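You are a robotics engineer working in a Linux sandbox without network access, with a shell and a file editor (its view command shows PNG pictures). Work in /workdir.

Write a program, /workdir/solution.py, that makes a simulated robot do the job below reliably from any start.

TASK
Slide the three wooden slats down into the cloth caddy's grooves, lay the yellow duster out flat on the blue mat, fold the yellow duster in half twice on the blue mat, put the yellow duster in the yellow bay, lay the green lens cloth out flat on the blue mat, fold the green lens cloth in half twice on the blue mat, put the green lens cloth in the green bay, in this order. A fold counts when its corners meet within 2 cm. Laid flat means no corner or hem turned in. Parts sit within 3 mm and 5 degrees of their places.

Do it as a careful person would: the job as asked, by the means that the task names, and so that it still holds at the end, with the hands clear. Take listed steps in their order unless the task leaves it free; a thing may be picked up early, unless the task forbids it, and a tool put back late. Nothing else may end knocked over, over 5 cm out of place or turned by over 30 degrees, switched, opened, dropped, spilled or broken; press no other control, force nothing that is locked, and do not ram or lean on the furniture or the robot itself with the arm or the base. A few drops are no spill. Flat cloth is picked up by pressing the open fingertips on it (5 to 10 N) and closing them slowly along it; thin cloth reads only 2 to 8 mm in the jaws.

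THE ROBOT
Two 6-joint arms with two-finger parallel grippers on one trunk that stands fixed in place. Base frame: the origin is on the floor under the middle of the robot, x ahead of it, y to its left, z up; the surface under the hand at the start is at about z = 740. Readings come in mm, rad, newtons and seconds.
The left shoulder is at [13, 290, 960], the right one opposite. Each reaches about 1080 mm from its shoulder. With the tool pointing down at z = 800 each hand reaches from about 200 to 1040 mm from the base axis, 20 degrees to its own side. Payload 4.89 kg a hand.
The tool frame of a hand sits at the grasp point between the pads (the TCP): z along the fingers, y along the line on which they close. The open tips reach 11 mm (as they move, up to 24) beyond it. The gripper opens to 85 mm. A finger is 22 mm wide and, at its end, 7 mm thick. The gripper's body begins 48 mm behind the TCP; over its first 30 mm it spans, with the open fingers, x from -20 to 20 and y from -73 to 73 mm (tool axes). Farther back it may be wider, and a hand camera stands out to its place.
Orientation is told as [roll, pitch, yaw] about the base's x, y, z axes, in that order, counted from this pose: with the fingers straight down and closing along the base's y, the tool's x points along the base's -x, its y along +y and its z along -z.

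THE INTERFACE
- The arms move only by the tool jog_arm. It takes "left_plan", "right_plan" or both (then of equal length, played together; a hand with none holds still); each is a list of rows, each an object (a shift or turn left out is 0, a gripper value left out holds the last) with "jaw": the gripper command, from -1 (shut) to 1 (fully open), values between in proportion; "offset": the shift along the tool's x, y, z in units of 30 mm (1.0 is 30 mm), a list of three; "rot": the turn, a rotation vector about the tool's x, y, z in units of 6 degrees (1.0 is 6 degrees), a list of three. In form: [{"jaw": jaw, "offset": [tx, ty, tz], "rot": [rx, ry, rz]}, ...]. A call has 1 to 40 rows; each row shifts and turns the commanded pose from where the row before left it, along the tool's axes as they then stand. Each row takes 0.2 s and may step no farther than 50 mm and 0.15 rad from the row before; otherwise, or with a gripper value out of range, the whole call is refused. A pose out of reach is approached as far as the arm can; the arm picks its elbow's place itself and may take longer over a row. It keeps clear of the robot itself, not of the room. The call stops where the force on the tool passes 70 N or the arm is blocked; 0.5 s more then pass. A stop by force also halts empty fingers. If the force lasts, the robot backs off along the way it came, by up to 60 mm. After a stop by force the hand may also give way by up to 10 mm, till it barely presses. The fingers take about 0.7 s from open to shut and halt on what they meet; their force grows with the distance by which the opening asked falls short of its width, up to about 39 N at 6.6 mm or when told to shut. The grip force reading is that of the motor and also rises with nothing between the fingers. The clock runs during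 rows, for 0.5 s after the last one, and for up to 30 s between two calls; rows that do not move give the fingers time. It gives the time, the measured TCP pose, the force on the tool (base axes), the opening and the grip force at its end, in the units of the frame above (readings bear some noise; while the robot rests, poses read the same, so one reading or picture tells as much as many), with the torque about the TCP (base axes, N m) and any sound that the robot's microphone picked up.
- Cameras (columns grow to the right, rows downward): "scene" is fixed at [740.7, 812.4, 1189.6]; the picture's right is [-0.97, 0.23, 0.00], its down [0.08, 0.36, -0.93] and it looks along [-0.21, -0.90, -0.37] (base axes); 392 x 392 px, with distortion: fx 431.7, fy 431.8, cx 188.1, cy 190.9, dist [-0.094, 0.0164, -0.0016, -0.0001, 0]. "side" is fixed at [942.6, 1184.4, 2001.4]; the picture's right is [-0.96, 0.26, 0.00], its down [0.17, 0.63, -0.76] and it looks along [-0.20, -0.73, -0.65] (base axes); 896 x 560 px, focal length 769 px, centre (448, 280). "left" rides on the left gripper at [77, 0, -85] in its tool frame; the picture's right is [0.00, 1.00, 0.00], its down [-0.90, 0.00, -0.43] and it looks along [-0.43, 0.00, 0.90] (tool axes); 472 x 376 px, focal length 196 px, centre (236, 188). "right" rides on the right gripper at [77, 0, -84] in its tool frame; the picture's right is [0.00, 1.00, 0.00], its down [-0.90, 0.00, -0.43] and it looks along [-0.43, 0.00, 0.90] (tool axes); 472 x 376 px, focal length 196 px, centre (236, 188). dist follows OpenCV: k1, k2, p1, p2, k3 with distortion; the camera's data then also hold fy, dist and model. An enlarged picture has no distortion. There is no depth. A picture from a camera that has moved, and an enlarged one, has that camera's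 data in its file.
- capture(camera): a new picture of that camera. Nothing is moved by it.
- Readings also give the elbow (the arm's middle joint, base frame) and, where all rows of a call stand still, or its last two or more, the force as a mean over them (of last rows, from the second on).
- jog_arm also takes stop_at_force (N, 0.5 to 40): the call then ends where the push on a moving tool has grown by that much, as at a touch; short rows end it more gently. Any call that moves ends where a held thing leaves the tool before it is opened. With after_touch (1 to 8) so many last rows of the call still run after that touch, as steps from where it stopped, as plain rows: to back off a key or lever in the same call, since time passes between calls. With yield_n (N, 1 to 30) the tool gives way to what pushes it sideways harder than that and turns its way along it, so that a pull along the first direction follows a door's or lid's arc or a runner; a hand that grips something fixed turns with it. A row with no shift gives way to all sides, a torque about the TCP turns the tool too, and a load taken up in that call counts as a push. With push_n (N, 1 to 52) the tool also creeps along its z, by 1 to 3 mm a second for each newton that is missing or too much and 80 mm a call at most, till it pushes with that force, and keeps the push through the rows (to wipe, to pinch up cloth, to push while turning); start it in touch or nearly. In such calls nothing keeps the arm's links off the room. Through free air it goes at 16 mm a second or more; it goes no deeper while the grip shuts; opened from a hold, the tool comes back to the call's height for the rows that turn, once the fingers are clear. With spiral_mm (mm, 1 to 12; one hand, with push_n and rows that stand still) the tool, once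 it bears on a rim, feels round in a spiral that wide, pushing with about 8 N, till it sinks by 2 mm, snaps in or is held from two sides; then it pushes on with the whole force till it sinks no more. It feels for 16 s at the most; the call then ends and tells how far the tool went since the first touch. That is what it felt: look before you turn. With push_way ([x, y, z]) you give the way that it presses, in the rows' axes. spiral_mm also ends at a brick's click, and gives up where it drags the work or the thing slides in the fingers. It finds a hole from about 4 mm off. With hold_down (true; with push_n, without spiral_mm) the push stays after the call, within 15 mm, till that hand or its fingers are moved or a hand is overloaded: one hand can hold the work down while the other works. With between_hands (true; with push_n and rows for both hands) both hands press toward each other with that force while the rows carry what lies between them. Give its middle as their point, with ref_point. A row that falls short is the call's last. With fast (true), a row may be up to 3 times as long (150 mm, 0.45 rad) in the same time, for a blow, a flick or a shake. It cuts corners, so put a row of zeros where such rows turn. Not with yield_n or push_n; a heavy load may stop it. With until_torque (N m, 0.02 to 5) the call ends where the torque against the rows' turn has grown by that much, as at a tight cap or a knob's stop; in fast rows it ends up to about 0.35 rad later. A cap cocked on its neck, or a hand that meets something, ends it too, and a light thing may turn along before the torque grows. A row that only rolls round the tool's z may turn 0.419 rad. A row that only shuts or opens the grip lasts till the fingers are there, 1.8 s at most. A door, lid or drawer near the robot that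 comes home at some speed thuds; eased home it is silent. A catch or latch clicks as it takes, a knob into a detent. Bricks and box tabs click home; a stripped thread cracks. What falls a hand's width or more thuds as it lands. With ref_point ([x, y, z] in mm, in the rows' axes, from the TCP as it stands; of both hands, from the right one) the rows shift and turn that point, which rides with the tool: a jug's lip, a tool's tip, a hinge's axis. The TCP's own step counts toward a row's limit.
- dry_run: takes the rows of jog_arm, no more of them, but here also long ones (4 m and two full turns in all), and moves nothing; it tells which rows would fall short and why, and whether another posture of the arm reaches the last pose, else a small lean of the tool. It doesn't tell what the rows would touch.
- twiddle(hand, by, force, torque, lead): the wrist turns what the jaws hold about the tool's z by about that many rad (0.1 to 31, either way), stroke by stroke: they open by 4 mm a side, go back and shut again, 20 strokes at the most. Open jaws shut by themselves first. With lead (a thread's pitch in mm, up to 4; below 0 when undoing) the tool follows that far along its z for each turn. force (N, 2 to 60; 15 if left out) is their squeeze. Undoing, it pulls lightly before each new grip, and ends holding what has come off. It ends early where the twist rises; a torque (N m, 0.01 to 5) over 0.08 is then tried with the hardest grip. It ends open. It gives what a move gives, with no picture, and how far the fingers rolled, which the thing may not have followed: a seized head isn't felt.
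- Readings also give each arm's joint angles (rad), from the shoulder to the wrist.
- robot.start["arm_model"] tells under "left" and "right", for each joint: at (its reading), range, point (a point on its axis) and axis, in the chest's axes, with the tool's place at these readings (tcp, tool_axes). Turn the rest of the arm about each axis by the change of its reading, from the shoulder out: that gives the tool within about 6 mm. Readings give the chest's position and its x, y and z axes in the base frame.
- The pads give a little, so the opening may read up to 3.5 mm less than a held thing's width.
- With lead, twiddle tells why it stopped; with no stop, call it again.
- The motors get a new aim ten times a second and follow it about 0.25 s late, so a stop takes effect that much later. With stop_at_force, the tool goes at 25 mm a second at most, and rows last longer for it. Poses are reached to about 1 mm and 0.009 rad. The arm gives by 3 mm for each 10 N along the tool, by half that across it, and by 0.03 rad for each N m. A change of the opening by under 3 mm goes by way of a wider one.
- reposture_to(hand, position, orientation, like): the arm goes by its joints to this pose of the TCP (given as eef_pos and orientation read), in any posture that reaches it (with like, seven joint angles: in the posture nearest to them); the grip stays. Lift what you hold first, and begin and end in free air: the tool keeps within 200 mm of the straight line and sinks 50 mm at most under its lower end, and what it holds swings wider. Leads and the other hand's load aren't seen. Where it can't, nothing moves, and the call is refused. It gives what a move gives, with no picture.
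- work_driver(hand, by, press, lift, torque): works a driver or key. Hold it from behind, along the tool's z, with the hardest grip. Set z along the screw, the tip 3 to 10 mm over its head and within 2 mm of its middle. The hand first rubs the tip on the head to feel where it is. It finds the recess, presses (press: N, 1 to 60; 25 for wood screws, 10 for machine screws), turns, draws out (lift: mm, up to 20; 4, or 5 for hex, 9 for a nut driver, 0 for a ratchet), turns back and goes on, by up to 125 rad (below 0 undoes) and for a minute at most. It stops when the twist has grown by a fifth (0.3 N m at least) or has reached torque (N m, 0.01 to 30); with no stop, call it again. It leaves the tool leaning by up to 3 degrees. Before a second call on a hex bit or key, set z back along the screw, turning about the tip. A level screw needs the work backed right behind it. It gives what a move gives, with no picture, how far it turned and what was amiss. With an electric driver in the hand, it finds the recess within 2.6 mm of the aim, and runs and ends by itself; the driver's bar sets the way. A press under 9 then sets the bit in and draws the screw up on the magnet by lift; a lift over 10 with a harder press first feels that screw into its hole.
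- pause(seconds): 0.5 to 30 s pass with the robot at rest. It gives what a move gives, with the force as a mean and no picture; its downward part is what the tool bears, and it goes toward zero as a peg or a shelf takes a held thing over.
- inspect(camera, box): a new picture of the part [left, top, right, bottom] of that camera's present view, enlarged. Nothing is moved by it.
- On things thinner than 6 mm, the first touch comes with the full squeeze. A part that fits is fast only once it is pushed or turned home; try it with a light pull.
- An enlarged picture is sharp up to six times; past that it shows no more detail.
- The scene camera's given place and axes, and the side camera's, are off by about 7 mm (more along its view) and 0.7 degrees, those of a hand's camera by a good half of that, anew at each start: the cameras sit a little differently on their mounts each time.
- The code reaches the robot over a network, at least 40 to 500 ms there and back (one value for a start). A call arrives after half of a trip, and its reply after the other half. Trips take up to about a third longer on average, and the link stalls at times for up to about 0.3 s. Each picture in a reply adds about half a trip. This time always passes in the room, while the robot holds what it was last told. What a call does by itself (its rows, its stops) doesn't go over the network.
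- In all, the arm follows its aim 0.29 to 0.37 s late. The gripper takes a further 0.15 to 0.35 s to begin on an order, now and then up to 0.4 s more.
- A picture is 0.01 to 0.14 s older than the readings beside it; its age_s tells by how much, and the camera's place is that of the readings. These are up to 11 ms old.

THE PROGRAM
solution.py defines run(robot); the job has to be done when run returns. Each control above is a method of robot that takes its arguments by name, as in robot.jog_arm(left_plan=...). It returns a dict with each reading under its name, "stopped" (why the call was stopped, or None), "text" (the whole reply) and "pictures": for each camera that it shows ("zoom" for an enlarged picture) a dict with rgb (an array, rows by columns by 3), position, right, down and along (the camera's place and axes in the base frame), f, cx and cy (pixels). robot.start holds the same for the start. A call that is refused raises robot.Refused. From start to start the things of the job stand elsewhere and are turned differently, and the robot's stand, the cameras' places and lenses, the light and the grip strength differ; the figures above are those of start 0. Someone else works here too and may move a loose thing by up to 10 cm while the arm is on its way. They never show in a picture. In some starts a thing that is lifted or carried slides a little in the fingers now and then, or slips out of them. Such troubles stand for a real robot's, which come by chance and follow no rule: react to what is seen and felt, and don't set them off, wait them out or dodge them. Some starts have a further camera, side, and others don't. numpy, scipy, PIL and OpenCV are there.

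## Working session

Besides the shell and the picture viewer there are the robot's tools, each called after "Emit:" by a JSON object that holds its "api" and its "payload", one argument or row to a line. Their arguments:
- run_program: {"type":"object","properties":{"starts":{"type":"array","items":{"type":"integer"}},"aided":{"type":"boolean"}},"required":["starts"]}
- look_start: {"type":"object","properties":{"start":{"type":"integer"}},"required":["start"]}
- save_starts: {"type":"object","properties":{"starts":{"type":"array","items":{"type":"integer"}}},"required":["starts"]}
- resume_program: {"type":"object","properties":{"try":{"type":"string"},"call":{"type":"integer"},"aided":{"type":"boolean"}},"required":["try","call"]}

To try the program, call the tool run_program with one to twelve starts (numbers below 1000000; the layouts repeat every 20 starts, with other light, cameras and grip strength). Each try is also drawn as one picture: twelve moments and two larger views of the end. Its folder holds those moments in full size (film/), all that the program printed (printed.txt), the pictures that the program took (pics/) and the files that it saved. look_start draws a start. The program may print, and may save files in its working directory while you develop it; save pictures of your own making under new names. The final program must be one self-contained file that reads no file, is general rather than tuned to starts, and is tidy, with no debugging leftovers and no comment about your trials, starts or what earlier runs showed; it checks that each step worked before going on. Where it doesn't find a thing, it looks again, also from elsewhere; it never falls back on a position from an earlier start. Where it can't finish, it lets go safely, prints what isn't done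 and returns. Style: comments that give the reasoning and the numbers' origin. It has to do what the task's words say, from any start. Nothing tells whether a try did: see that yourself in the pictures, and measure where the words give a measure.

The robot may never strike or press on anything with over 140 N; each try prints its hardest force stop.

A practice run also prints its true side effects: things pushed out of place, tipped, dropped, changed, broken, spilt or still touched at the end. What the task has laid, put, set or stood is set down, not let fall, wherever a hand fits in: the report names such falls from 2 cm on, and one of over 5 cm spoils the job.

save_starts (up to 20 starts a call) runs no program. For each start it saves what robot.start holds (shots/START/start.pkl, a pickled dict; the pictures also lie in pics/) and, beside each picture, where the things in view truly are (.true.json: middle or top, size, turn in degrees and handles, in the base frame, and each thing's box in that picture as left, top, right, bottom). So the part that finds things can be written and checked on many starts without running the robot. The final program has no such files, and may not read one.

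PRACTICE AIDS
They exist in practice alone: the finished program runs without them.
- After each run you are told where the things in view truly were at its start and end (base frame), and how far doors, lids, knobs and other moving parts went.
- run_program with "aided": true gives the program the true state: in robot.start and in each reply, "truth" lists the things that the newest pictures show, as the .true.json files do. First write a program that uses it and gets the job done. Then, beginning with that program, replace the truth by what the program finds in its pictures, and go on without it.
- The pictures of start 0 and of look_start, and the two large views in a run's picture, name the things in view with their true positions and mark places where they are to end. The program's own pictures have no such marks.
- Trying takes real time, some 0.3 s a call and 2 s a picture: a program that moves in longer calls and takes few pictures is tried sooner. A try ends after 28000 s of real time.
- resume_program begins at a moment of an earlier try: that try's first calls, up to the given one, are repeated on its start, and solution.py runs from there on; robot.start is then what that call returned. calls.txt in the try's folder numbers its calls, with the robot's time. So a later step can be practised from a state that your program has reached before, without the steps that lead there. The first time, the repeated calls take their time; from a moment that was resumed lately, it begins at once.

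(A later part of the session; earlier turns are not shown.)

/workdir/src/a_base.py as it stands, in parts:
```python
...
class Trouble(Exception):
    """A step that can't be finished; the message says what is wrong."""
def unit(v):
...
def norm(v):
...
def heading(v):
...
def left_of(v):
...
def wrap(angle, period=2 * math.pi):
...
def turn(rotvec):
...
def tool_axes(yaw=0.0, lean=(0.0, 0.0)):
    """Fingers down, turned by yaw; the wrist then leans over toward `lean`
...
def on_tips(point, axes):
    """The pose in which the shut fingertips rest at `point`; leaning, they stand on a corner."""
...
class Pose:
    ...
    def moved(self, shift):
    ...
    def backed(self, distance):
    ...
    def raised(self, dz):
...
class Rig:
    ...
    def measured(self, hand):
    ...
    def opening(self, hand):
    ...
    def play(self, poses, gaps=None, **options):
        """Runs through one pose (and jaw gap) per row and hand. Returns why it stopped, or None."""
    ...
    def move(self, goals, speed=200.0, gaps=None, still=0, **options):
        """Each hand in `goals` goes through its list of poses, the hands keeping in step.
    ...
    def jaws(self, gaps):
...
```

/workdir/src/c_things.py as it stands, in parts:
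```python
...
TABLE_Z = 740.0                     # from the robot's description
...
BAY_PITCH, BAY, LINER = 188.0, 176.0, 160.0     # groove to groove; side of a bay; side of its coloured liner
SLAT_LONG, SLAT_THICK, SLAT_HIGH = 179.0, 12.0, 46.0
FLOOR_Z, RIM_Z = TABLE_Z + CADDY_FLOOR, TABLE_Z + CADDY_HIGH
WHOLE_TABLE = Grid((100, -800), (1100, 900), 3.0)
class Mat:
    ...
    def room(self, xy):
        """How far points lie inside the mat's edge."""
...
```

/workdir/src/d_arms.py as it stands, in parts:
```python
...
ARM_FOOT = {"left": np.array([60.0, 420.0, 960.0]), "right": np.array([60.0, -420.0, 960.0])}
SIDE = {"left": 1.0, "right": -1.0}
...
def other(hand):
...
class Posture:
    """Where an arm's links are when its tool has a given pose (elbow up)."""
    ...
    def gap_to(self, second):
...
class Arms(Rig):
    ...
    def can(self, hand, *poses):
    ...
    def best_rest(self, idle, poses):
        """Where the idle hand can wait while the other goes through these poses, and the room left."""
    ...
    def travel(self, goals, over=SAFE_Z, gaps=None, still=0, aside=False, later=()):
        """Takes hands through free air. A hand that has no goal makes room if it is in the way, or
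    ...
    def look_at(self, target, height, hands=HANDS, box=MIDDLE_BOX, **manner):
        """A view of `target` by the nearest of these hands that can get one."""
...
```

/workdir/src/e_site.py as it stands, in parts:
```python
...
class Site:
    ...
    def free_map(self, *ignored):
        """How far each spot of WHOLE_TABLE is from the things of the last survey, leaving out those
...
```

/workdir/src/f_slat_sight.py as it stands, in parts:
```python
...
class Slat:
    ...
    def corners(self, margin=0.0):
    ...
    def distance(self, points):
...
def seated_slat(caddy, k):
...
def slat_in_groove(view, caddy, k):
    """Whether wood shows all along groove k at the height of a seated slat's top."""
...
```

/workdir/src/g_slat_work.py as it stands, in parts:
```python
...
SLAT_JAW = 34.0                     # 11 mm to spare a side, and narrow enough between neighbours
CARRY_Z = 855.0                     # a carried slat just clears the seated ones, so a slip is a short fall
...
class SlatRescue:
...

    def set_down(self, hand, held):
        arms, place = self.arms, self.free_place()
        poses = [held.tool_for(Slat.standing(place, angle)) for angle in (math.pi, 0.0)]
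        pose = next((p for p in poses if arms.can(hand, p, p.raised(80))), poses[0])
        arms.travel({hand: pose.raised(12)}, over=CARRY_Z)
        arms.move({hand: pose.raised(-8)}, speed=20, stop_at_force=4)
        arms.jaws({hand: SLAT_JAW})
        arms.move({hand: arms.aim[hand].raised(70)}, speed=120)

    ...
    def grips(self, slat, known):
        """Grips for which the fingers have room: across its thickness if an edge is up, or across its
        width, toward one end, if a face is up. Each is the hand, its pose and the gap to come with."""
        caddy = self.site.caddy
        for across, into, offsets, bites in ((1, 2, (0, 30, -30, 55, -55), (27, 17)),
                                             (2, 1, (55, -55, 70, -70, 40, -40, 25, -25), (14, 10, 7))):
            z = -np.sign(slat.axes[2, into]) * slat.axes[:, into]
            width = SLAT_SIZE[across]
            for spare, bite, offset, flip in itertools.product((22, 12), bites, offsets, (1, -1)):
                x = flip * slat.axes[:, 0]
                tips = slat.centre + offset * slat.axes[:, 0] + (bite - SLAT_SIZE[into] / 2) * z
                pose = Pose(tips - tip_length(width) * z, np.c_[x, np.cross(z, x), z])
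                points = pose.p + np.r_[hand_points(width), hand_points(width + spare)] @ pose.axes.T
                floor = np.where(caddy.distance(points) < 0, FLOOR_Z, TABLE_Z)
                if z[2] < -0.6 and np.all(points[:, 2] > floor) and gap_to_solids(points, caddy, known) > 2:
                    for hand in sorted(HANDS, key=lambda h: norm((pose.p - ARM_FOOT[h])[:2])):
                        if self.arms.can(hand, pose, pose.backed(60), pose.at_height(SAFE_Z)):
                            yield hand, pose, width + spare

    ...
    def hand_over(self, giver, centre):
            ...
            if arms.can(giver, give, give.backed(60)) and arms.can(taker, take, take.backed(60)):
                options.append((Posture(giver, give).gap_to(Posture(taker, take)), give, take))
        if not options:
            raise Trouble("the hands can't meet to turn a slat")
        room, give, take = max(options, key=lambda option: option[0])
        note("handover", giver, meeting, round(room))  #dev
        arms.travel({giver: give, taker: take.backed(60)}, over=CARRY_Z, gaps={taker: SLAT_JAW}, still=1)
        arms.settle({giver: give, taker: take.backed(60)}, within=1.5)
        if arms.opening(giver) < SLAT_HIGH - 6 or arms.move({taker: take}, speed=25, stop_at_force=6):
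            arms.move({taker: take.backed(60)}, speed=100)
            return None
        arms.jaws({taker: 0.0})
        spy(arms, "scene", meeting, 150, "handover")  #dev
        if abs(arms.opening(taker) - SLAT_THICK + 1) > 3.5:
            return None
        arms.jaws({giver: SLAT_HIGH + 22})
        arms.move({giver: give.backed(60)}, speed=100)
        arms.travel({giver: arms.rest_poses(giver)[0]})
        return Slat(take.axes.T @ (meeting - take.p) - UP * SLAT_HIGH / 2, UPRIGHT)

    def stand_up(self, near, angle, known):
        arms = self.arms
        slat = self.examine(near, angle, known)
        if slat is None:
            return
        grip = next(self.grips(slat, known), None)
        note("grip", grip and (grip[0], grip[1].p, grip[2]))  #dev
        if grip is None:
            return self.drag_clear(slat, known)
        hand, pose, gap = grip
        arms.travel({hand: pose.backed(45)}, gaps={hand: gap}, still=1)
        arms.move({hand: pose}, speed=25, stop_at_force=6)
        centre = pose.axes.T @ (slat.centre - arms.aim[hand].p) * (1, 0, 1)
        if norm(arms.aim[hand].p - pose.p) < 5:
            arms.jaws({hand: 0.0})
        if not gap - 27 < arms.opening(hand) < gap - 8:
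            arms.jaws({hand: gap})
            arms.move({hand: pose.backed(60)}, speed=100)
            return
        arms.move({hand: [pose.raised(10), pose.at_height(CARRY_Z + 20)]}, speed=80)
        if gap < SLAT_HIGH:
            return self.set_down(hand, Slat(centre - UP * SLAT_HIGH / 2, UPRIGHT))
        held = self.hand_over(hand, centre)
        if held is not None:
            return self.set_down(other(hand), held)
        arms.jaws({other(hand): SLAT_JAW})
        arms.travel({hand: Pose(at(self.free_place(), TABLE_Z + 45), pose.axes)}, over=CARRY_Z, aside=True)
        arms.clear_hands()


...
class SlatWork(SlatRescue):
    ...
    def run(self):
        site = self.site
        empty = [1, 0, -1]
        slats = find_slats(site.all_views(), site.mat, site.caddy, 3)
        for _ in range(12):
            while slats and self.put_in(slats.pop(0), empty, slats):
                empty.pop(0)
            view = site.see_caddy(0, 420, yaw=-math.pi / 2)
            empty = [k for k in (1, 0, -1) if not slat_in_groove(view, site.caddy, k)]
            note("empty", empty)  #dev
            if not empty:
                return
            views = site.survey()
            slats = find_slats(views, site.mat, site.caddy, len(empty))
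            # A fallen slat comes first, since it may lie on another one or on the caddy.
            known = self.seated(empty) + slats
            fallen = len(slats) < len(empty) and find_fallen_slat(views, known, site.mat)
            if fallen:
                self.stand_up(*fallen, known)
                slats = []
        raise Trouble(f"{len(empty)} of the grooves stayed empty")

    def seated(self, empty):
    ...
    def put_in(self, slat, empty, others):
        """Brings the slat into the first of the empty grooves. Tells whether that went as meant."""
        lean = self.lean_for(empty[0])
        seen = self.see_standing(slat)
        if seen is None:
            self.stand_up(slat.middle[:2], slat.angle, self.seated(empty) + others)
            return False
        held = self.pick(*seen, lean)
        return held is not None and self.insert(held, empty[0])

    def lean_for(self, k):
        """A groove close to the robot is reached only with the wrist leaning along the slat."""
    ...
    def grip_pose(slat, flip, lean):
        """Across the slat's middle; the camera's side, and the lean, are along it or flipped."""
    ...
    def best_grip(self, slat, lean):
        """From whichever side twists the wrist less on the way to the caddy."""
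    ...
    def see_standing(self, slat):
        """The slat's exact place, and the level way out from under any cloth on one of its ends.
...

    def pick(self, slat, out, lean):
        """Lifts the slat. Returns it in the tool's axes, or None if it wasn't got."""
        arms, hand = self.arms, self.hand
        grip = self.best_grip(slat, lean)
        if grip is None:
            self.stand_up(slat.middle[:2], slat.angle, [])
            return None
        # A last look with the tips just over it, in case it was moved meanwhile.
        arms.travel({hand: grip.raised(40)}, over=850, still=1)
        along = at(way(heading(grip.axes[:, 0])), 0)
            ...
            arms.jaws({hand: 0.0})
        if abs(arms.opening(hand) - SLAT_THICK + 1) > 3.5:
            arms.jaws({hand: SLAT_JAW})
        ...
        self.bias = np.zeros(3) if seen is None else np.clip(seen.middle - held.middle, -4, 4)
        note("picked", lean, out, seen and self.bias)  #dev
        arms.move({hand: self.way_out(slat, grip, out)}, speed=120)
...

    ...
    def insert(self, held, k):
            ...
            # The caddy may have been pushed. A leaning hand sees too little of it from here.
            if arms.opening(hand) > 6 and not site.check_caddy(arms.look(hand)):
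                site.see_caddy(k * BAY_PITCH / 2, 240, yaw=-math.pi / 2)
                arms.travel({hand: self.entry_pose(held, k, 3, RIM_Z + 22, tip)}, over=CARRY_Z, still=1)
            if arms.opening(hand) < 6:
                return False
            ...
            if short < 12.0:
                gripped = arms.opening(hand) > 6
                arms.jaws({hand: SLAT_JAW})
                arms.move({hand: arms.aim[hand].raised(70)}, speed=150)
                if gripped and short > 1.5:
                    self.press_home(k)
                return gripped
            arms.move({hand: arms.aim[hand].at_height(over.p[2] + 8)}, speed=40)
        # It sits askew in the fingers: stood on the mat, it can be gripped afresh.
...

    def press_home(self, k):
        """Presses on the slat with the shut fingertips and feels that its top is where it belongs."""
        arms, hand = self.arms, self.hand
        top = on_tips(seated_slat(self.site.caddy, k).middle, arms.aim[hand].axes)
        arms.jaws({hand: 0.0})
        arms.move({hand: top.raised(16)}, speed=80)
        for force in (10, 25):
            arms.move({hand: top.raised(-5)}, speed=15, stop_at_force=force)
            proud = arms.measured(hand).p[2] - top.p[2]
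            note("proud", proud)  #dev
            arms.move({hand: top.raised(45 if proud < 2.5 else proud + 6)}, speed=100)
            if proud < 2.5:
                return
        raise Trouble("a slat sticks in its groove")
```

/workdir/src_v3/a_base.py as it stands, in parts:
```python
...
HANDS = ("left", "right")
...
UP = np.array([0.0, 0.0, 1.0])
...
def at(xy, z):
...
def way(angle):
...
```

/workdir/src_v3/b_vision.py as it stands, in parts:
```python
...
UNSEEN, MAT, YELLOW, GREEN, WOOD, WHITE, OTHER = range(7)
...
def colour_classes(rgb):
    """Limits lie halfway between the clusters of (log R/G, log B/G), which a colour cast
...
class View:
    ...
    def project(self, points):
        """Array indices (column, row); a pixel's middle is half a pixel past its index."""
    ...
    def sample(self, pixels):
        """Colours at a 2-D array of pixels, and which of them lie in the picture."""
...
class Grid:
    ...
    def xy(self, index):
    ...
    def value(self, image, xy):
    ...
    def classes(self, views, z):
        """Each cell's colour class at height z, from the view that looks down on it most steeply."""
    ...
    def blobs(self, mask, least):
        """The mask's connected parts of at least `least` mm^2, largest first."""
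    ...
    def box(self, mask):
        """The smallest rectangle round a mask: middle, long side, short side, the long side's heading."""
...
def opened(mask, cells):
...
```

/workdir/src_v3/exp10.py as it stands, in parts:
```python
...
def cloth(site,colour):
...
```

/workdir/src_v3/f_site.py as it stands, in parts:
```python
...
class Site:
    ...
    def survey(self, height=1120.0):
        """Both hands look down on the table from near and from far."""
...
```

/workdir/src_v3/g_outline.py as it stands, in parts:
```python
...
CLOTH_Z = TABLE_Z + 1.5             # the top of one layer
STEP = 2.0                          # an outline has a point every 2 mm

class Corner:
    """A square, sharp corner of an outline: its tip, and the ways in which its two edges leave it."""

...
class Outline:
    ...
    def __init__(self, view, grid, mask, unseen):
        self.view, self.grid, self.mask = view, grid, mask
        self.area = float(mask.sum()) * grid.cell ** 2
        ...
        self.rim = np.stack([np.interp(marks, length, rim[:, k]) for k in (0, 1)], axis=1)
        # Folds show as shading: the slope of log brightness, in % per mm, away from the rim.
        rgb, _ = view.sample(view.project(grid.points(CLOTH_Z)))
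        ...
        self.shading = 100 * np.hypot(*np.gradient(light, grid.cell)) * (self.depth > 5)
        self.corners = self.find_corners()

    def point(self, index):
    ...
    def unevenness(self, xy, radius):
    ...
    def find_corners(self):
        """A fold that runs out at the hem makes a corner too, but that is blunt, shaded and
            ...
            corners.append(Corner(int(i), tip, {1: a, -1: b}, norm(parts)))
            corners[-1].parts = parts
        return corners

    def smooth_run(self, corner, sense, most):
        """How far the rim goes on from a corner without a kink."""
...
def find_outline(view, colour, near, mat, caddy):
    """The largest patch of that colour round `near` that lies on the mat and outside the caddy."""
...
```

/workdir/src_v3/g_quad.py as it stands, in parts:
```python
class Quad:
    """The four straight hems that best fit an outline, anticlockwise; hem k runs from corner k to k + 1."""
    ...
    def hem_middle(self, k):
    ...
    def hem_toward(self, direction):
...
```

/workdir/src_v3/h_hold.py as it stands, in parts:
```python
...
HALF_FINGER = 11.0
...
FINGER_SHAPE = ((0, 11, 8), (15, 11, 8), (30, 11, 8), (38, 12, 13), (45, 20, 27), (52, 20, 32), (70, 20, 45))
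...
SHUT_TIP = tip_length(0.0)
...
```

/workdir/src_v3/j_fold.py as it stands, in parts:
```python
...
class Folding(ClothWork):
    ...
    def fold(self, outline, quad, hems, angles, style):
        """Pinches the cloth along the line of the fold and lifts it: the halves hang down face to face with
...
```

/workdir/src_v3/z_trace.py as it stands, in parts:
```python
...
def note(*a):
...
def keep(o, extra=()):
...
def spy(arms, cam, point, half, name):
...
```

```bash
cd /workdir/src
python3 - <<'EOF'
s=open('g_slat_work.py').read()
def rep(a,b):
    global s
    assert s.count(a)==1,(s.count(a),a)
    s=s.replace(a,b)
rep('''    def set_down(self, hand, held):''','''    def holds(self, hand, width=SLAT_THICK):
        """The pads give, so the opening reads up to 3.5 mm less than the width."""
        return -4.5 < self.arms.opening(hand) - width < 2.5

    def set_down(self, hand, held):''')
rep('''width, toward one end, if a face is up. Each is the hand, its pose and the gap to come with."""''','''width, toward one end, if a face is up. Each is the hand, its pose, that width and the jaws' gap."""''')
rep("yield hand, pose, width + spare","yield hand, pose, width, width + spare")
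rep('''        if arms.opening(giver) < SLAT_HIGH - 6 or arms.move({taker: take}, speed=25, stop_at_force=6):
            arms.move({taker: take.backed(60)}, speed=100)
            return None
        arms.jaws({taker: 0.0})
        spy(arms, "scene", meeting, 150, "handover")  #dev
        if abs(arms.opening(taker) - SLAT_THICK + 1) > 3.5:
            return None
''','''        if self.holds(giver, SLAT_HIGH) and not arms.move({taker: take}, speed=25, stop_at_force=6):
            arms.jaws({taker: 0.0})
        spy(arms, "scene", meeting, 150, "handover")  #dev
        if not self.holds(taker):
            arms.jaws({taker: SLAT_JAW})
            arms.move({taker: take.backed(60)}, speed=100)
            return None
''')
rep("hand, pose, gap = grip","hand, pose, width, gap = grip")
rep("grip[1].p, grip[2])","grip[1].p, grip[2:])")
rep("if not gap - 27 < arms.opening(hand) < gap - 8:","if not self.holds(hand, width):")
rep("if gap < SLAT_HIGH:","if width == SLAT_THICK:")
rep("        arms.jaws({other(hand): SLAT_JAW})\n","")
rep('''            empty = [k for k in (1, 0, -1) if not slat_in_groove(view, site.caddy, k)]
''','''            # A slat that fell into its groove by itself counts once it is felt to be down.
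            empty = [k for k in (1, 0, -1)
                     if not slat_in_groove(view, site.caddy, k) or k in empty and not self.press_home(k)]
''')
rep('''        lean = self.lean_for(empty[0])
        seen = self.see_standing(slat)
        if seen is None:
            self.stand_up(slat.middle[:2], slat.angle, self.seated(empty) + others)
            return False
        held = self.pick(*seen, lean)
''','''        seen = self.see_standing(slat)
        grip = seen and self.best_grip(seen[0], self.lean_for(empty[0]))
        if grip is None:
            self.stand_up(slat.middle[:2], slat.angle, self.seated(empty) + others)
            return False
        held = self.pick(*seen, grip)
''')
rep('''    def pick(self, slat, out, lean):''','''    def pick(self, slat, out, grip):''')
rep('''        grip = self.best_grip(slat, lean)
        if grip is None:
            self.stand_up(slat.middle[:2], slat.angle, [])
            return None
''','')
rep("if abs(arms.opening(hand) - SLAT_THICK + 1) > 3.5:","if not self.holds(hand):")
rep('note("picked", lean, out,','note("picked", round(grip.axes[2, 0], 2), out,')
rep("if arms.opening(hand) > 6 and not site","if self.holds(hand) and not site")
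rep("if arms.opening(hand) < 6:","if not self.holds(hand):")
rep('''                gripped = arms.opening(hand) > 6
''','''                gripped = self.holds(hand)
''')
rep('''                if gripped and short > 1.5:
                    self.press_home(k)
                return gripped
''','''                return gripped and (short < 1.5 or self.press_home(k))
''')
a=s.index('    def press_home')
s=s[:a]+'''    def press_home(self, k):
        """Presses on the slat with the shut fingertips. Tells whether its top is where it belongs."""
        arms, hand = self.arms, self.hand
        slat = seated_slat(self.site.caddy, k)
        flip = math.pi * (slat.axes[1, 0] < 0)
        top = on_tips(slat.middle, self.grip_pose(slat, flip, self.lean_for(k)).axes)
        arms.travel({hand: top.raised(50)}, over=CARRY_Z, gaps={hand: 0.0})
        arms.move({hand: top.raised(-5)}, speed=20, stop_at_force=12)
        proud = arms.measured(hand).p[2] - top.p[2]
        note("proud", proud)  #dev
        arms.move({hand: top.raised(60)}, speed=100)
        return abs(proud) < 3.0
'''
open('g_slat_work.py','w').write(s)

o=open('g_outline.py').read()+open('g_quad.py').read()
o=o.replace("            corners[-1].parts = parts\n","")
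a=o.index("        # Folds show as shading"); b=o.index("        self.corners = self.find_corners()")
o=o[:a]+"        self.shading = shading(view, grid, CLOTH_Z, self.depth > 3.5) * (self.depth > 5)\n"+o[b:]
o=o.replace('''class Corner:''','''def shading(view, grid, z, inside):
    """Folds show as shading: the slope of log brightness within a mask, in % per mm."""
    rgb, _ = view.sample(view.project(grid.points(z)))
    weight = inside.astype(np.float32)
    light = np.log(rgb[..., :2].sum(axis=-1) + 5) * weight
    light = cv2.GaussianBlur(light, (0, 0), 1.6) / (cv2.GaussianBlur(weight, (0, 0), 1.6) + 1e-4)
    return 100 * np.hypot(*np.gradient(light, grid.cell))


class Corner:''')
o=o.replace("self.view, self.grid, self.mask = view, grid, mask","self.grid = grid\n        self.view = view  #dev")
open('h_outline.py','w').write(o)
EOF
rm g_outline.py g_quad.py h_hold.py i_cloth.py j_fold.py
cat > i_hold.py <<'EOF'


# ---------------------------------------------------------------- holding cloth

PINCH_GAP = 32.0                    # gathers a ridge 16 mm high
HEM_STRIP = 6.0                     # the cloth under the outer fingertip, which is 7 mm thick
PINCH_N, FIRM_N = 7.0, 10.0         # the task names 5 to 10 N; several layers get the most
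SMOOTH_N = 4.0                      # enough for a fingertip to take the cloth along
HOVER = 35.0
# Empty jaws read 0.3 mm at most and a pinched layer 1.5 mm or more; in between, a mere wisp is held.
HELD, WELL_HELD = 0.6, 1.25
LEANS = (0.0, 0.17, -0.17, 0.3, -0.3, 0.42, -0.42)


class Nip:
    """A place to pinch. The inner finger stays at `xy` and the outer one comes toward it along
    `closing`, so that the rest of the cloth isn't pulled. `inward` is square to the edge being held.
    The hand comes down from `swoop` aside; `lean`, if given, is how far it leans away from its partner."""

    def __init__(self, xy, closing, inward=None, gap=PINCH_GAP, force=PINCH_N, lean=None):
        self.xy, self.closing = np.array(xy, float), unit(closing)
        self.inward = self.closing if inward is None else unit(inward)
        self.gap, self.force, self.lean = gap, force, lean
        self.swoop = np.zeros(2)

    def fingertips(self):
        return self.xy + 3.5 * self.closing, self.xy - (self.gap + 3.5) * self.closing


class Hold:
    """One hand or two on an edge of cloth. The edge is square to `angle`, with the left hand at its
    left end and `middle` between the fingertips. Each hand has a twist from closing along `angle`
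    and a lean that keeps both fingertips level; `pitch` leans both wrists along `angle`."""

    def __init__(self, middle, angle, span, twist, lean, pitch=0.0):
        self.middle, self.angle, self.span = np.array(middle, float), angle, span
        self.twist, self.lean, self.pitch = twist, lean, pitch

    def but(self, **changes):
        return Hold(**{**vars(self), **changes})

    def at_height(self, height):
        return self.but(middle=at(self.middle, TABLE_Z + height))

    def toward(self, goal, s):
        def mix(a, b):
            return {h: mix(a[h], b[h]) for h in a} if isinstance(a, dict) else a + s * (b - a)
        return Hold(**{name: mix(value, vars(goal)[name]) for name, value in vars(self).items()})

    def pose(self, hand):
        """With no twist the camera is on the outside; a lean is toward the camera."""
        outward = self.angle + SIDE[hand] * math.pi / 2
        camera = outward + self.twist[hand]
        axes = tool_axes(camera + math.pi, self.lean[hand] * way(camera))
        return on_tips(self.middle + at(way(outward) * self.span / 2, 0),
                       turn(at(left_of(way(self.angle)), 0) * self.pitch) @ axes)

    def poses(self):
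        return {hand: self.pose(hand) for hand in self.twist}


def between(holds, parts):
    return [a.toward(b, (k + 1) / parts) for a, b in zip(holds, holds[1:]) for k in range(parts)]


class ClothHands:
    """Pinches, carries and lets go of cloth."""

    def __init__(self, site):
        self.site, self.arms = site, site.arms
        self.hold = self.nips = self.outer = self.open_poses = None

    def clear_of_caddy(self, pose, gap):
        """What of the fingers is lower than the caddy's top has to be outside it or inside a bay."""
        caddy = self.site.caddy
        local = np.array([(i * wide, j * (gap / 2 + thick), SHUT_TIP - height)
                          for i in (1, -1) for j in (1, -1) for height, wide, thick in FINGER_SHAPE])
        points = pose.p + local @ pose.axes.T
        outside = (caddy.distance(points) > 6) | (points[:, 2] > FLOOR_Z + SLAT_HIGH + 4)
        bay = min((caddy.bay(YELLOW), caddy.bay(GREEN)), key=lambda middle: norm(middle - pose.p[:2]))
        along, across = np.abs((points[:, :2] - bay) @ np.array([caddy.along, caddy.across]).T).T
        inside = (along < BAY / 2 - 3) & ((across < BAY / 2 - 2) | (points[:, 2] > RIM_Z + 3))
        return bool(outside.all() or np.all(outside | inside) and caddy.distance(pose.p) < 0)

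    def possible(self, holds, gap=PINCH_GAP):
        rolls = {}
        for hold in holds:
            poses = hold.poses()
            for hand, pose in poses.items():
                roll = Posture(hand, pose).roll
                if (not self.arms.can(hand, pose) or abs(roll - rolls.get(hand, roll)) > math.pi
                        or not self.clear_of_caddy(pose, gap)):
                    return False
                rolls[hand] = roll
            if len(poses) == 2 and Posture("left", poses["left"]).gap_to(Posture("right", poses["right"])) < 12:
                return False
        return len(rolls) == 2 or self.arms.best_rest(other(hand), [hold.pose(hand) for hold in holds])[1] > 15

    def holds_for(self, nips):
        """The ways to take these nips that the arms allow, the plainest first: each hand's nip, and the hold."""
        two, options = len(nips) == 2, []
        for hands in ([HANDS, HANDS[::-1]] if two else [("left",), ("right",)]):
            by_hand = dict(zip(hands, nips))
            line = by_hand["left"].xy - by_hand["right"].xy if two else left_of(nips[0].inward)
            angle = wrap(heading(line) - math.pi / 2)
            if two and abs(angle) > 2.2:    # the arms would cross
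                continue
            middle = at(np.mean([nip.xy for nip in nips], axis=0), TABLE_Z)
            for flips in itertools.product((0.0, math.pi), repeat=len(nips)):
                twist = {h: wrap(heading(by_hand[h].closing) - angle, math.pi) + flip for h, flip in zip(hands, flips)}
                allowed = [LEANS[:5 if two else 7] if nip.lean is None else [nip.lean * math.cos(flip)]
                           for nip, flip in zip(nips, flips)]
                for leans in itertools.product(*allowed):
                    hold = Hold(middle, angle, norm(line) * two, twist, dict(zip(hands, leans)))
                    cost = 3 * np.square(leans).sum() + 0.05 * sum(flips)
                    cost += 0.2 * abs(angle) if two else norm(middle - ARM_FOOT[hands[0]]) / 1500
                    options.append((cost, by_hand, hold))
        options.sort(key=lambda option: option[0])
        return ((by_hand, hold) for _, by_hand, hold in options
                if self.possible([hold, hold.at_height(80)], 2 * nips[0].gap))

    def go(self, holds, speed, **options):
        """Carries the hold through these. Returns why it stopped, or None."""
        path = between([self.hold] + list(holds), 3)
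        self.hold = path[-1]
        return self.arms.move({h: [step.pose(h) for step in path] for h in self.hold.twist}, speed=speed, **options)

    def holding(self, least=HELD):
        return all(self.arms.opening(hand) > least for hand in self.nips)

    def hover(self, nips, hold, path=()):
        self.nips, self.hold = nips, hold
        poses = hold.poses()
        self.outer = {h: -np.sign(poses[h].axes[:2, 1] @ nips[h].closing) for h in nips}
        self.open_poses = {h: poses[h].moved(at(-nips[h].closing * nips[h].gap / 2, 0)) for h in nips}
        self.arms.travel({h: pose.moved(at(nips[h].swoop, HOVER)) for h, pose in self.open_poses.items()}, over=880,
                         gaps={h: nips[h].gap for h in nips}, aside=True,
                         later=[step.pose(h) for step in path for h in nips])

    def press(self, force):
        arms = self.arms
        arms.move({h: pose.raised(4) for h, pose in self.open_poses.items()}, speed=60)
        arms.play({h: [arms.aim[h]] * 3 for h in self.nips}, push_n=force)

    def work_jaws(self, gaps, force):
        """Takes the jaws through these gaps, pressing down, while the inner fingers stay where they are.
        A ridge that gives way between them is told as a slip, which is no reason to stop."""
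        arms = self.arms
        while all(gaps.values()):
            sideways = {h: self.outer[h] * unit(at(arms.aim[h].axes[:, 1], 0)) for h in gaps}
            poses = {h: [arms.aim[h].moved(sideways[h] * (gap - arms.gap[h]) / 2) for gap in gaps[h]] for h in gaps}
            if SLIPPED not in (arms.play(poses, gaps, push_n=force) or ""):
                return
            gaps = {h: rest[arms.row + 1:] for h, rest in gaps.items()}

    def pinch(self):
        """Presses the open fingertips on the cloth, shuts them slowly and lifts a little. Tells whether all hold."""
        force = max(nip.force for nip in self.nips.values())
        self.press(force)
        # The gripper takes a step of under 3 mm by way of a wider opening, so no step is smaller.
        steps = int(min(nip.gap for nip in self.nips.values()) / 3.2)
        self.work_jaws({h: list(np.linspace(nip.gap, 0, steps + 1)[1:]) + [0.0] * 3 for h, nip in self.nips.items()}, force)
        before = [self.arms.opening(h) for h in self.nips]  #dev
        if self.holding(WELL_HELD):
            self.go([self.hold.but(middle=self.hold.middle + 25 * UP)], speed=80)
        note("pinched", list(self.nips), before, [self.arms.opening(h) for h in self.nips])  #dev
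        return self.holding(WELL_HELD)

    def smooth_out(self, spread=0.0):
        """The pinch backward: the outer fingers draw the ridges flat. With `spread` the hands then
        move apart by so much, since a taut hem can't stay turned in."""
        arms = self.arms
        if self.hold.middle[2] > TABLE_Z + 10:
            self.go([self.hold.at_height(6)], speed=80)
        arms.play({h: [arms.aim[h]] * 3 for h in self.nips}, push_n=SMOOTH_N)
        self.work_jaws({h: list(np.linspace(0, nip.gap + 2, 9)[1:]) + [nip.gap + 2] * 2 for h, nip in self.nips.items()}, SMOOTH_N)
        if spread:
            self.draw_apart(spread)
        self.withdraw()

    def draw_apart(self, distance):
        shift = at(left_of(way(self.hold.angle)) * distance / 2, 0)
        self.arms.move({h: self.arms.aim[h].moved(SIDE[h] * shift) for h in HANDS}, speed=20, still=1, push_n=SMOOTH_N)

    def let_go(self):
        self.arms.jaws(dict.fromkeys(self.nips, PINCH_GAP))
        self.withdraw()

    def withdraw(self):
        arms = self.arms
        arms.move({h: [arms.aim[h].raised(15), arms.aim[h].raised(70)] for h in self.nips}, speed=100)

    def stretch(self, most):
        """Draws the hands apart till the cloth is taut, and eases it by its stretch (about 1 N a mm)."""
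        arms = self.arms
        self.go([self.hold.but(span=most)], speed=9, stop_at_force=3)
        left, right = (arms.aim[h].backed(-SHUT_TIP).p for h in HANDS)
        pull = (arms.force("right") - arms.force("left")) @ unit(left - right) / 2
        self.hold = self.hold.but(span=norm(left - right))
        note("stretched", round(self.hold.span), round(pull, 1))  #dev
        self.go([self.hold.but(span=self.hold.span - max(pull, 0.0) - 4)], speed=60)
EOF
cat > j_cloth.py <<'EOF'


# ---------------------------------------------------------------- laying a cloth out

CLOTH_SIDE = 273.0                  # both cloths, as measured on them
SIDE_INSET = HALF_FINGER + 2        # a finger's middle from a hem that it runs along
SHARP = 6.5                         # blur leaves a flat corner up to 5 mm short of where its hems meet
MOST_LOOKS = 50                     # a cloth is given up after so many looks, each followed by a move


def slope(hold, end, ahead, drop, pitch=0.0):
    """Holds that lay down `drop` mm of hanging cloth behind the hands, which come to rest at `end`.
    The hem is already moving when it meets the mat, so that it trails; the way is longer than the
    cloth, so that the mat draws it out."""
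    def above(back, height):
        return hold.but(middle=at(end - back * ahead, TABLE_Z + height))
    last = above(0, 6).but(pitch=pitch * float(np.sign(ahead @ way(hold.angle))))
    return [above(drop + 60, drop + 30), above(drop + 45, drop + 5), above(drop - 10, drop - 32), last]


def corner_nips(tip, along, inward):
    """At a corner, for holding the hem that leaves it `along`: closing along that hem, or square to it."""
    deep = PINCH_GAP + HEM_STRIP
    return [Nip(tip + deep * along + SIDE_INSET * inward, along, inward), Nip(tip + SIDE_INSET * along + deep * inward, inward)]


def hem_nip(outline, index):
    middle, along, _ = outline.line(index, 1, -12, 12)
    return Nip(middle + (PINCH_GAP + HEM_STRIP) * left_of(along), left_of(along))


class Flattening(ClothHands):
    def __init__(self, site, colour):
        super().__init__(site)
        self.colour = colour
        self.looks = self.turns = 0
        self.misses = []            # where pinches have failed since the cloth was last moved
        self.near = self.spot = self.free = None
        self.ahead = np.array([-1.0, 0.0])      # the way in which the cloth was last laid down

    def search(self):
        """Finds the cloth roughly, anywhere on the mat, and the place to work on it: one with room
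        for it turned any way, as near as may be to where both hands reach best."""
        grid, site = WHOLE_TABLE, self.site
        points = grid.points(TABLE_Z)
        for height in (1120.0, 1200.0):
            mask = (grid.classes(site.survey(height), TABLE_Z + 8) == self.colour) & (site.mat.room(points) > -40)
            parts = grid.blobs(opened(mask & (site.caddy.distance(points) > 0), 5), 3000)
            self.free = site.free_map(self.colour)
            score = np.minimum(self.free, 215) - 0.25 * np.linalg.norm(points[..., :2] - (570, 60), axis=-1)
            self.spot = grid.xy(np.unravel_index(np.argmax(score), grid.shape))
            note("spot", self.spot, grid.value(self.free, self.spot))  #dev
            if parts:
                self.near = grid.box(parts[0])[0]
                return
        raise Trouble("it isn't in sight on the mat")

    def look(self):
        self.looks += 1
        if self.looks > MOST_LOOKS:
            raise Trouble("it doesn't get any better")
        for height in (420, 420, 500, 420, 500):
            if self.near is None:
                self.search()
            view = self.arms.look_at(at(self.near, TABLE_Z), height)
            outline = find_outline(view, self.colour, self.near, self.site.mat, self.site.caddy)
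            self.near = None if outline is None else outline.middle
            if outline is not None and outline.whole:
                keep(outline, colour=self.colour)  #dev
                return outline, Quad(outline)
        raise Trouble("it isn't wholly in sight")

    def reach(self, outline, nips, hold, path=()):
        """Brings the hands over the nips. Tells whether the cloth is still where it was seen:
        if it has been moved, the mat shows through inside its outline."""
        keep(outline, [p for n in nips.values() for p in n.fingertips()])  #dev
        self.hover(nips, hold, path)
        points = outline.grid.points(CLOTH_Z)[::3, ::3]
        inside = outline.depth[::3, ::3] > 7
        bare = np.zeros(inside.shape, bool)
        for hand in nips:
            view = self.arms.look(hand, fingers=True)
            rgb, seen = view.sample(view.project(points))
            bare |= inside & seen & (colour_classes(rgb) == MAT) & (rgb.max(axis=-1) > 55)
        note("bare", opened(bare, 2).sum() * 9) if opened(bare, 2).any() else None  #dev
        return opened(bare, 2).sum() * (3 * outline.grid.cell) ** 2 < 400

    def take(self, outline, nips, hold, path):
        """Pinches the cloth up. After a miss it is left smooth."""
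        if not self.reach(outline, nips, hold, path):
            return False
        if self.pinch():
            self.misses = []
            return True
        self.misses += [nip.xy for h, nip in nips.items() if self.arms.opening(h) <= WELL_HELD]
        self.smooth_out()
        return False

    def risk(self, outline, nip):
        """A fingertip that lands on a fold creases it for good, or keeps the other tip off the cloth."""
        inner, outer = nip.fingertips()
        off_cloth = outline.grid.value(outline.depth, inner) < 6
        rough = max(outline.unevenness(inner, 13), outline.unevenness((inner + outer) / 2, 13))
        return 16 * min(rough, 8) + 200 * off_cloth + 70 * sum(norm(nip.xy - miss) < 15 for miss in self.misses)

    def choices(self, outline, most_hands):
        """Where to take the cloth next, the most promising first, with the length that will hang.
        Under a held stretch of hem the cloth hangs flat, so a corner and the farthest bit of hem
        that can be followed from it bring out the whole edge below that corner. The scores only
        rank: a whole hem, a part of one, a single corner, any point of the rim."""
        found, side = [], CLOTH_SIDE

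        def offer(score, nips, drop):
            if len(nips) <= most_hands and (len(nips) == 1 or norm(nips[0].xy - nips[1].xy) > 55):
                found.append((score - sum(self.risk(outline, nip) for nip in nips), nips, drop))

        def nips_at(corner, sense):
            return enumerate(corner_nips(corner.tip, corner.edges[sense], corner.edges[-sense]))

        for corner, sense in itertools.product(outline.corners, (1, -1)):
            run = outline.smooth_run(corner, sense, side + 20)
            for style, first in nips_at(corner, sense):
                for second in outline.corners:
                    # Two corners less than a side apart along the rim may be the ends of one hem.
                    length = STEP * ((second.index - corner.index) % len(outline.rim))
                    if sense == 1 and 0.55 * side < length < side + 15:
                        score = 400 if length > 0.85 * side and run > length - 20 else 310
                        for other_style, nip in nips_at(second, -1):
                            offer(score - 70 * (corner.doubt + second.doubt) - 25 * (style + other_style), [first, nip], side - 25)
                for length in np.arange(min(run, side) - 16, 75, -15):
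                    nip = hem_nip(outline, corner.index + sense * int(length / STEP))
                    offer(40 + min(length, 140) + 0.1 * length - 70 * corner.doubt, [first, nip], math.hypot(side, side - length) - 30)
                offer(-10 - 70 * corner.doubt, [first], 1.41 * side - 35)
        # Hung up by any other point, the cloth ends in a corner.
        for index in range(0, len(outline.rim), 12):
            nip = hem_nip(outline, index)
            offer(-150 + 0.3 * norm(nip.xy - outline.middle), [nip], 1.2 * side)
        found.sort(key=lambda choice: -choice[0])
        return [(nips, drop) for _, nips, drop in found]

    def has_room(self, hold, half_width):
        """The hem below this hold finds free mat."""
        ends = hold.middle[:2] + np.outer((-1, 0, 1), left_of(way(hold.angle)) * half_width)
        free = WHOLE_TABLE.value(self.free, ends)
        return self.site.caddy.distance(ends).min() > 10 and free.min() > -50 and free[1] > -30

    def lay_path(self, nips, hold, drop, face_down):
        """Up till the cloth hangs free, round to the work place and down. Returns the holds and the way."""
        two = len(nips) == 2
        # Each hand turns so that its bit of edge runs toward the other hand.
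        square = hold.but(twist={h: t - wrap(heading(nips[h].inward) - hold.angle, math.pi) for h, t in hold.twist.items()},
                          lean=hold.lean if two else dict.fromkeys(nips, 0.0))
        forward = np.sign(sum(nip.inward for nip in nips.values()) @ way(hold.angle)) * (1 if face_down else -1)
        angles = (0.0, 0.35, -0.35, 0.7, -0.7) if two else hold.angle + np.radians([0, 45, -45, 90, -90, 135, -135, 180])
        for lean, angle in itertools.product((0.0, 0.15, 0.3), angles):
            ahead = forward * way(angle)
            down = slope(square.but(angle=angle, pitch=-lean * math.cos(angle)), self.spot + ahead * (drop / 2 - 10), ahead, drop)
            up = hold.but(middle=at(hold.middle[:2] + 0.3 * (down[0].middle - hold.middle)[:2] * two, down[0].middle[2]))
            if self.has_room(down[1], CLOTH_SIDE / 2 if two else 60) and self.possible(between([hold, up] + down, 2)):
                return [up] + down, ahead
        return None

    def hang_and_lay(self, outline, choices, face_down=False):
        """Lays the cloth down anew by the first of these grips that the arms allow, or else by the
        best that they allow at all. Tells whether it was laid as asked."""
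        plans = ((nips, hold, self.lay_path(nips, hold, drop, face_down)) for wanted, drop in choices[:40]
                 for nips, hold in itertools.islice(self.holds_for(wanted), 5))
        plan = next((plan for plan in plans if plan[2] is not None), None)
        if plan is None:
            note("NO PLAN")  #dev
            if any(len(nips) == 2 for nips, _ in choices[:40]):
                self.hang_and_lay(outline, self.choices(outline, 1))
                return False
            raise Trouble("it lies out of reach")
        nips, hold, (path, ahead) = plan
        note("lay", face_down, hold.angle, hold.twist, hold.lean, path[2].angle, path[2].pitch)  #dev
        if not self.take(outline, nips, hold, path):
            return False
        self.go(path[:2], speed=200)
        if len(nips) == 2 and self.holding() and not face_down:
            self.stretch(CLOTH_SIDE + 10)
            path = [step.but(span=self.hold.span) for step in path]
        self.go(path[2:], speed=130)
        self.near, self.ahead, held = self.spot, ahead, self.holding()
        note("LOST") if not held else None  #dev
        if face_down or not held:
            self.let_go()
        else:
            self.smooth_out(spread=10 * (len(nips) == 2))
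        return held

    def turn_over(self, outline, quad):
        """Cloth keeps a crease, and a hem that is creased downward goes under again whenever it is laid
        the same way up. Laid face down it opens. The worst hem trails, to be taken next; but a corner
        that is crumpled stays so while it is pinched, so every other time the worst hem leads."""
        faults = quad.hem_gaps + quad.corner_gaps + np.roll(quad.corner_gaps, -1)
        faults += [3 * max(outline.unevenness(quad.hem_middle(k) + 25 * quad.inward[k], 25), 1) for k in range(4)]
        self.turns += 1
        choices = [([Nip(tip + 35 * along + 60 * quad.inward[k], quad.inward[k]) for tip, along in quad.ends(k)], CLOTH_SIDE - 60)
                   for k in (np.argsort(-faults) + 2 * self.turns) % 4]
        return self.hang_and_lay(outline, choices, face_down=True)

    def lay_by_last_hem(self, outline, quad):
        """Takes the hem that trailed. A corner that stands up is met from inside, which tips it outward."""
        k = quad.hem_toward(-self.ahead)
        gaps = quad.corner_gaps[[k, (k + 1) % 4]]
        if abs(quad.sides[k] - CLOTH_SIDE) > 15 or gaps.max() > 45:
            return self.hang_and_lay(outline, self.choices(outline, 2))
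        ends = [corner_nips(tip, along, quad.inward[k]) for tip, along in quad.ends(k)]
        for nips, gap, (_, along) in zip(ends, gaps, quad.ends(k)):
            for nip in nips:
                nip.swoop = unit(along + quad.inward[k]) * HOVER * (gap > SHARP)
        return self.hang_and_lay(outline, [(list(pair), CLOTH_SIDE - 25) for pair in zip(*ends)])

    def draw_taut(self, outline, quad, k):
        """A fingertip on each corner of hem k draws a wrinkle or a dent out of it. False if out of reach."""
        nips = [Nip(tip + 22 * along + 14 * quad.inward[k], quad.inward[k], gap=0.0) for tip, along in quad.ends(k)]
        nips, hold = next(self.holds_for(nips), (None, None))
        note("draw taut", k)  #dev
        if hold is not None and self.reach(outline, nips, hold):
            self.press(SMOOTH_N)
            self.draw_apart(max(CLOTH_SIDE - quad.sides[k], 0) + 12)
            self.withdraw()
        return hold is not None

    def brush_corner(self, outline, quad, k):
        """One hand holds the cloth down while a fingertip of the other strokes out over corner k. A flap
        that lies on top ends twice as far in as its fold. False if out of reach."""
        arms, inward = self.arms, unit(quad.middle - quad.corners[k])
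        stroke = 2 * quad.corner_gaps[k] + 30
        brush, weight = (Nip(quad.corners[k] + depth * inward, left_of(inward), gap=0.0) for depth in (stroke, stroke + 130))
        nips, hold = next(self.holds_for([brush, weight]), (None, None))
        hand = next((h for h in nips or () if nips[h] is brush), None)
        end = hand and hold.pose(hand).moved(at(-(stroke + 5) * inward, 0))
        note("brush", k, hand)  #dev
        if end is None or not arms.can(hand, end) or self.site.caddy.distance(end.p) < 25:
            return False
        if self.reach(outline, nips, hold):
            self.press(2)
            arms.play({other(hand): [arms.aim[other(hand)]] * 3}, push_n=FIRM_N, hold_down=True)
            arms.move({hand: end.at_height(arms.aim[hand].p[2])}, speed=40, push_n=1.5)
            self.withdraw()
        return True

    def lay_flat(self):
        """Works on the cloth till it shows four full sides and four sharp corners. Returns that look."""
        last, pulls, brushed, stalls, best = None, 0, [], 0, 0.0
        for look in itertools.count():
            outline, quad = self.look()
            share = outline.area / CLOTH_SIDE ** 2
            slack = np.maximum(CLOTH_SIDE - 3 - quad.sides, quad.hem_gaps)
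            note("outline", last, round(share, 3), quad.sides, quad.corner_gaps, quad.hem_gaps, round(quad.excess), round(quad.skew))  #dev
            spread = share > 0.72 and quad.skew < 14 and quad.excess < 15
            square = spread and share > 0.9 and quad.sides.min() > CLOTH_SIDE - 24
            # A tip that merely curls up is a few mm shorter still; it passes if nothing gets it down.
            blunt = [k for k in np.argsort(-quad.corner_gaps) if quad.corner_gaps[k] > SHARP + (1.5 if look < 12 else 4)]
            if square and not blunt and slack.max() < 7 and self.site.mat.room(quad.corners).min() > 0:
                note("FLAT")  #dev
                return outline, quad
            stalls, best = (0, share) if share > best + 0.03 else (stalls + 1, best)
            if square and not blunt and slack.max() >= 7 and pulls < 2 and self.draw_taut(outline, quad, int(np.argmax(slack))):
                pulls += 1
                continue
            if (square and 0 < len(blunt) < 3 and quad.corner_gaps.max() < 30
                    and all(norm(quad.corners[blunt[0]] - done) > 50 for done in brushed)
                    and self.brush_corner(outline, quad, blunt[0])):
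                brushed.append(quad.corners[blunt[0]])
                continue
            pulls, brushed = 0, []
            if last == "face down":
                last = "face up" if self.lay_by_last_hem(outline, quad) else None
            elif spread and (share > 0.85 or stalls):
                last = "face down" if self.turn_over(outline, quad) else None
            else:
                # A fold that both hands keep taking along comes undone when it hangs from one point.
                most_hands = 1 if stalls > 1 else 2
                last = "face up" if self.hang_and_lay(outline, self.choices(outline, most_hands)) else None
                if most_hands == 1:
                    stalls, best = 0, 0.0
EOF
```

```text
(no output)
```

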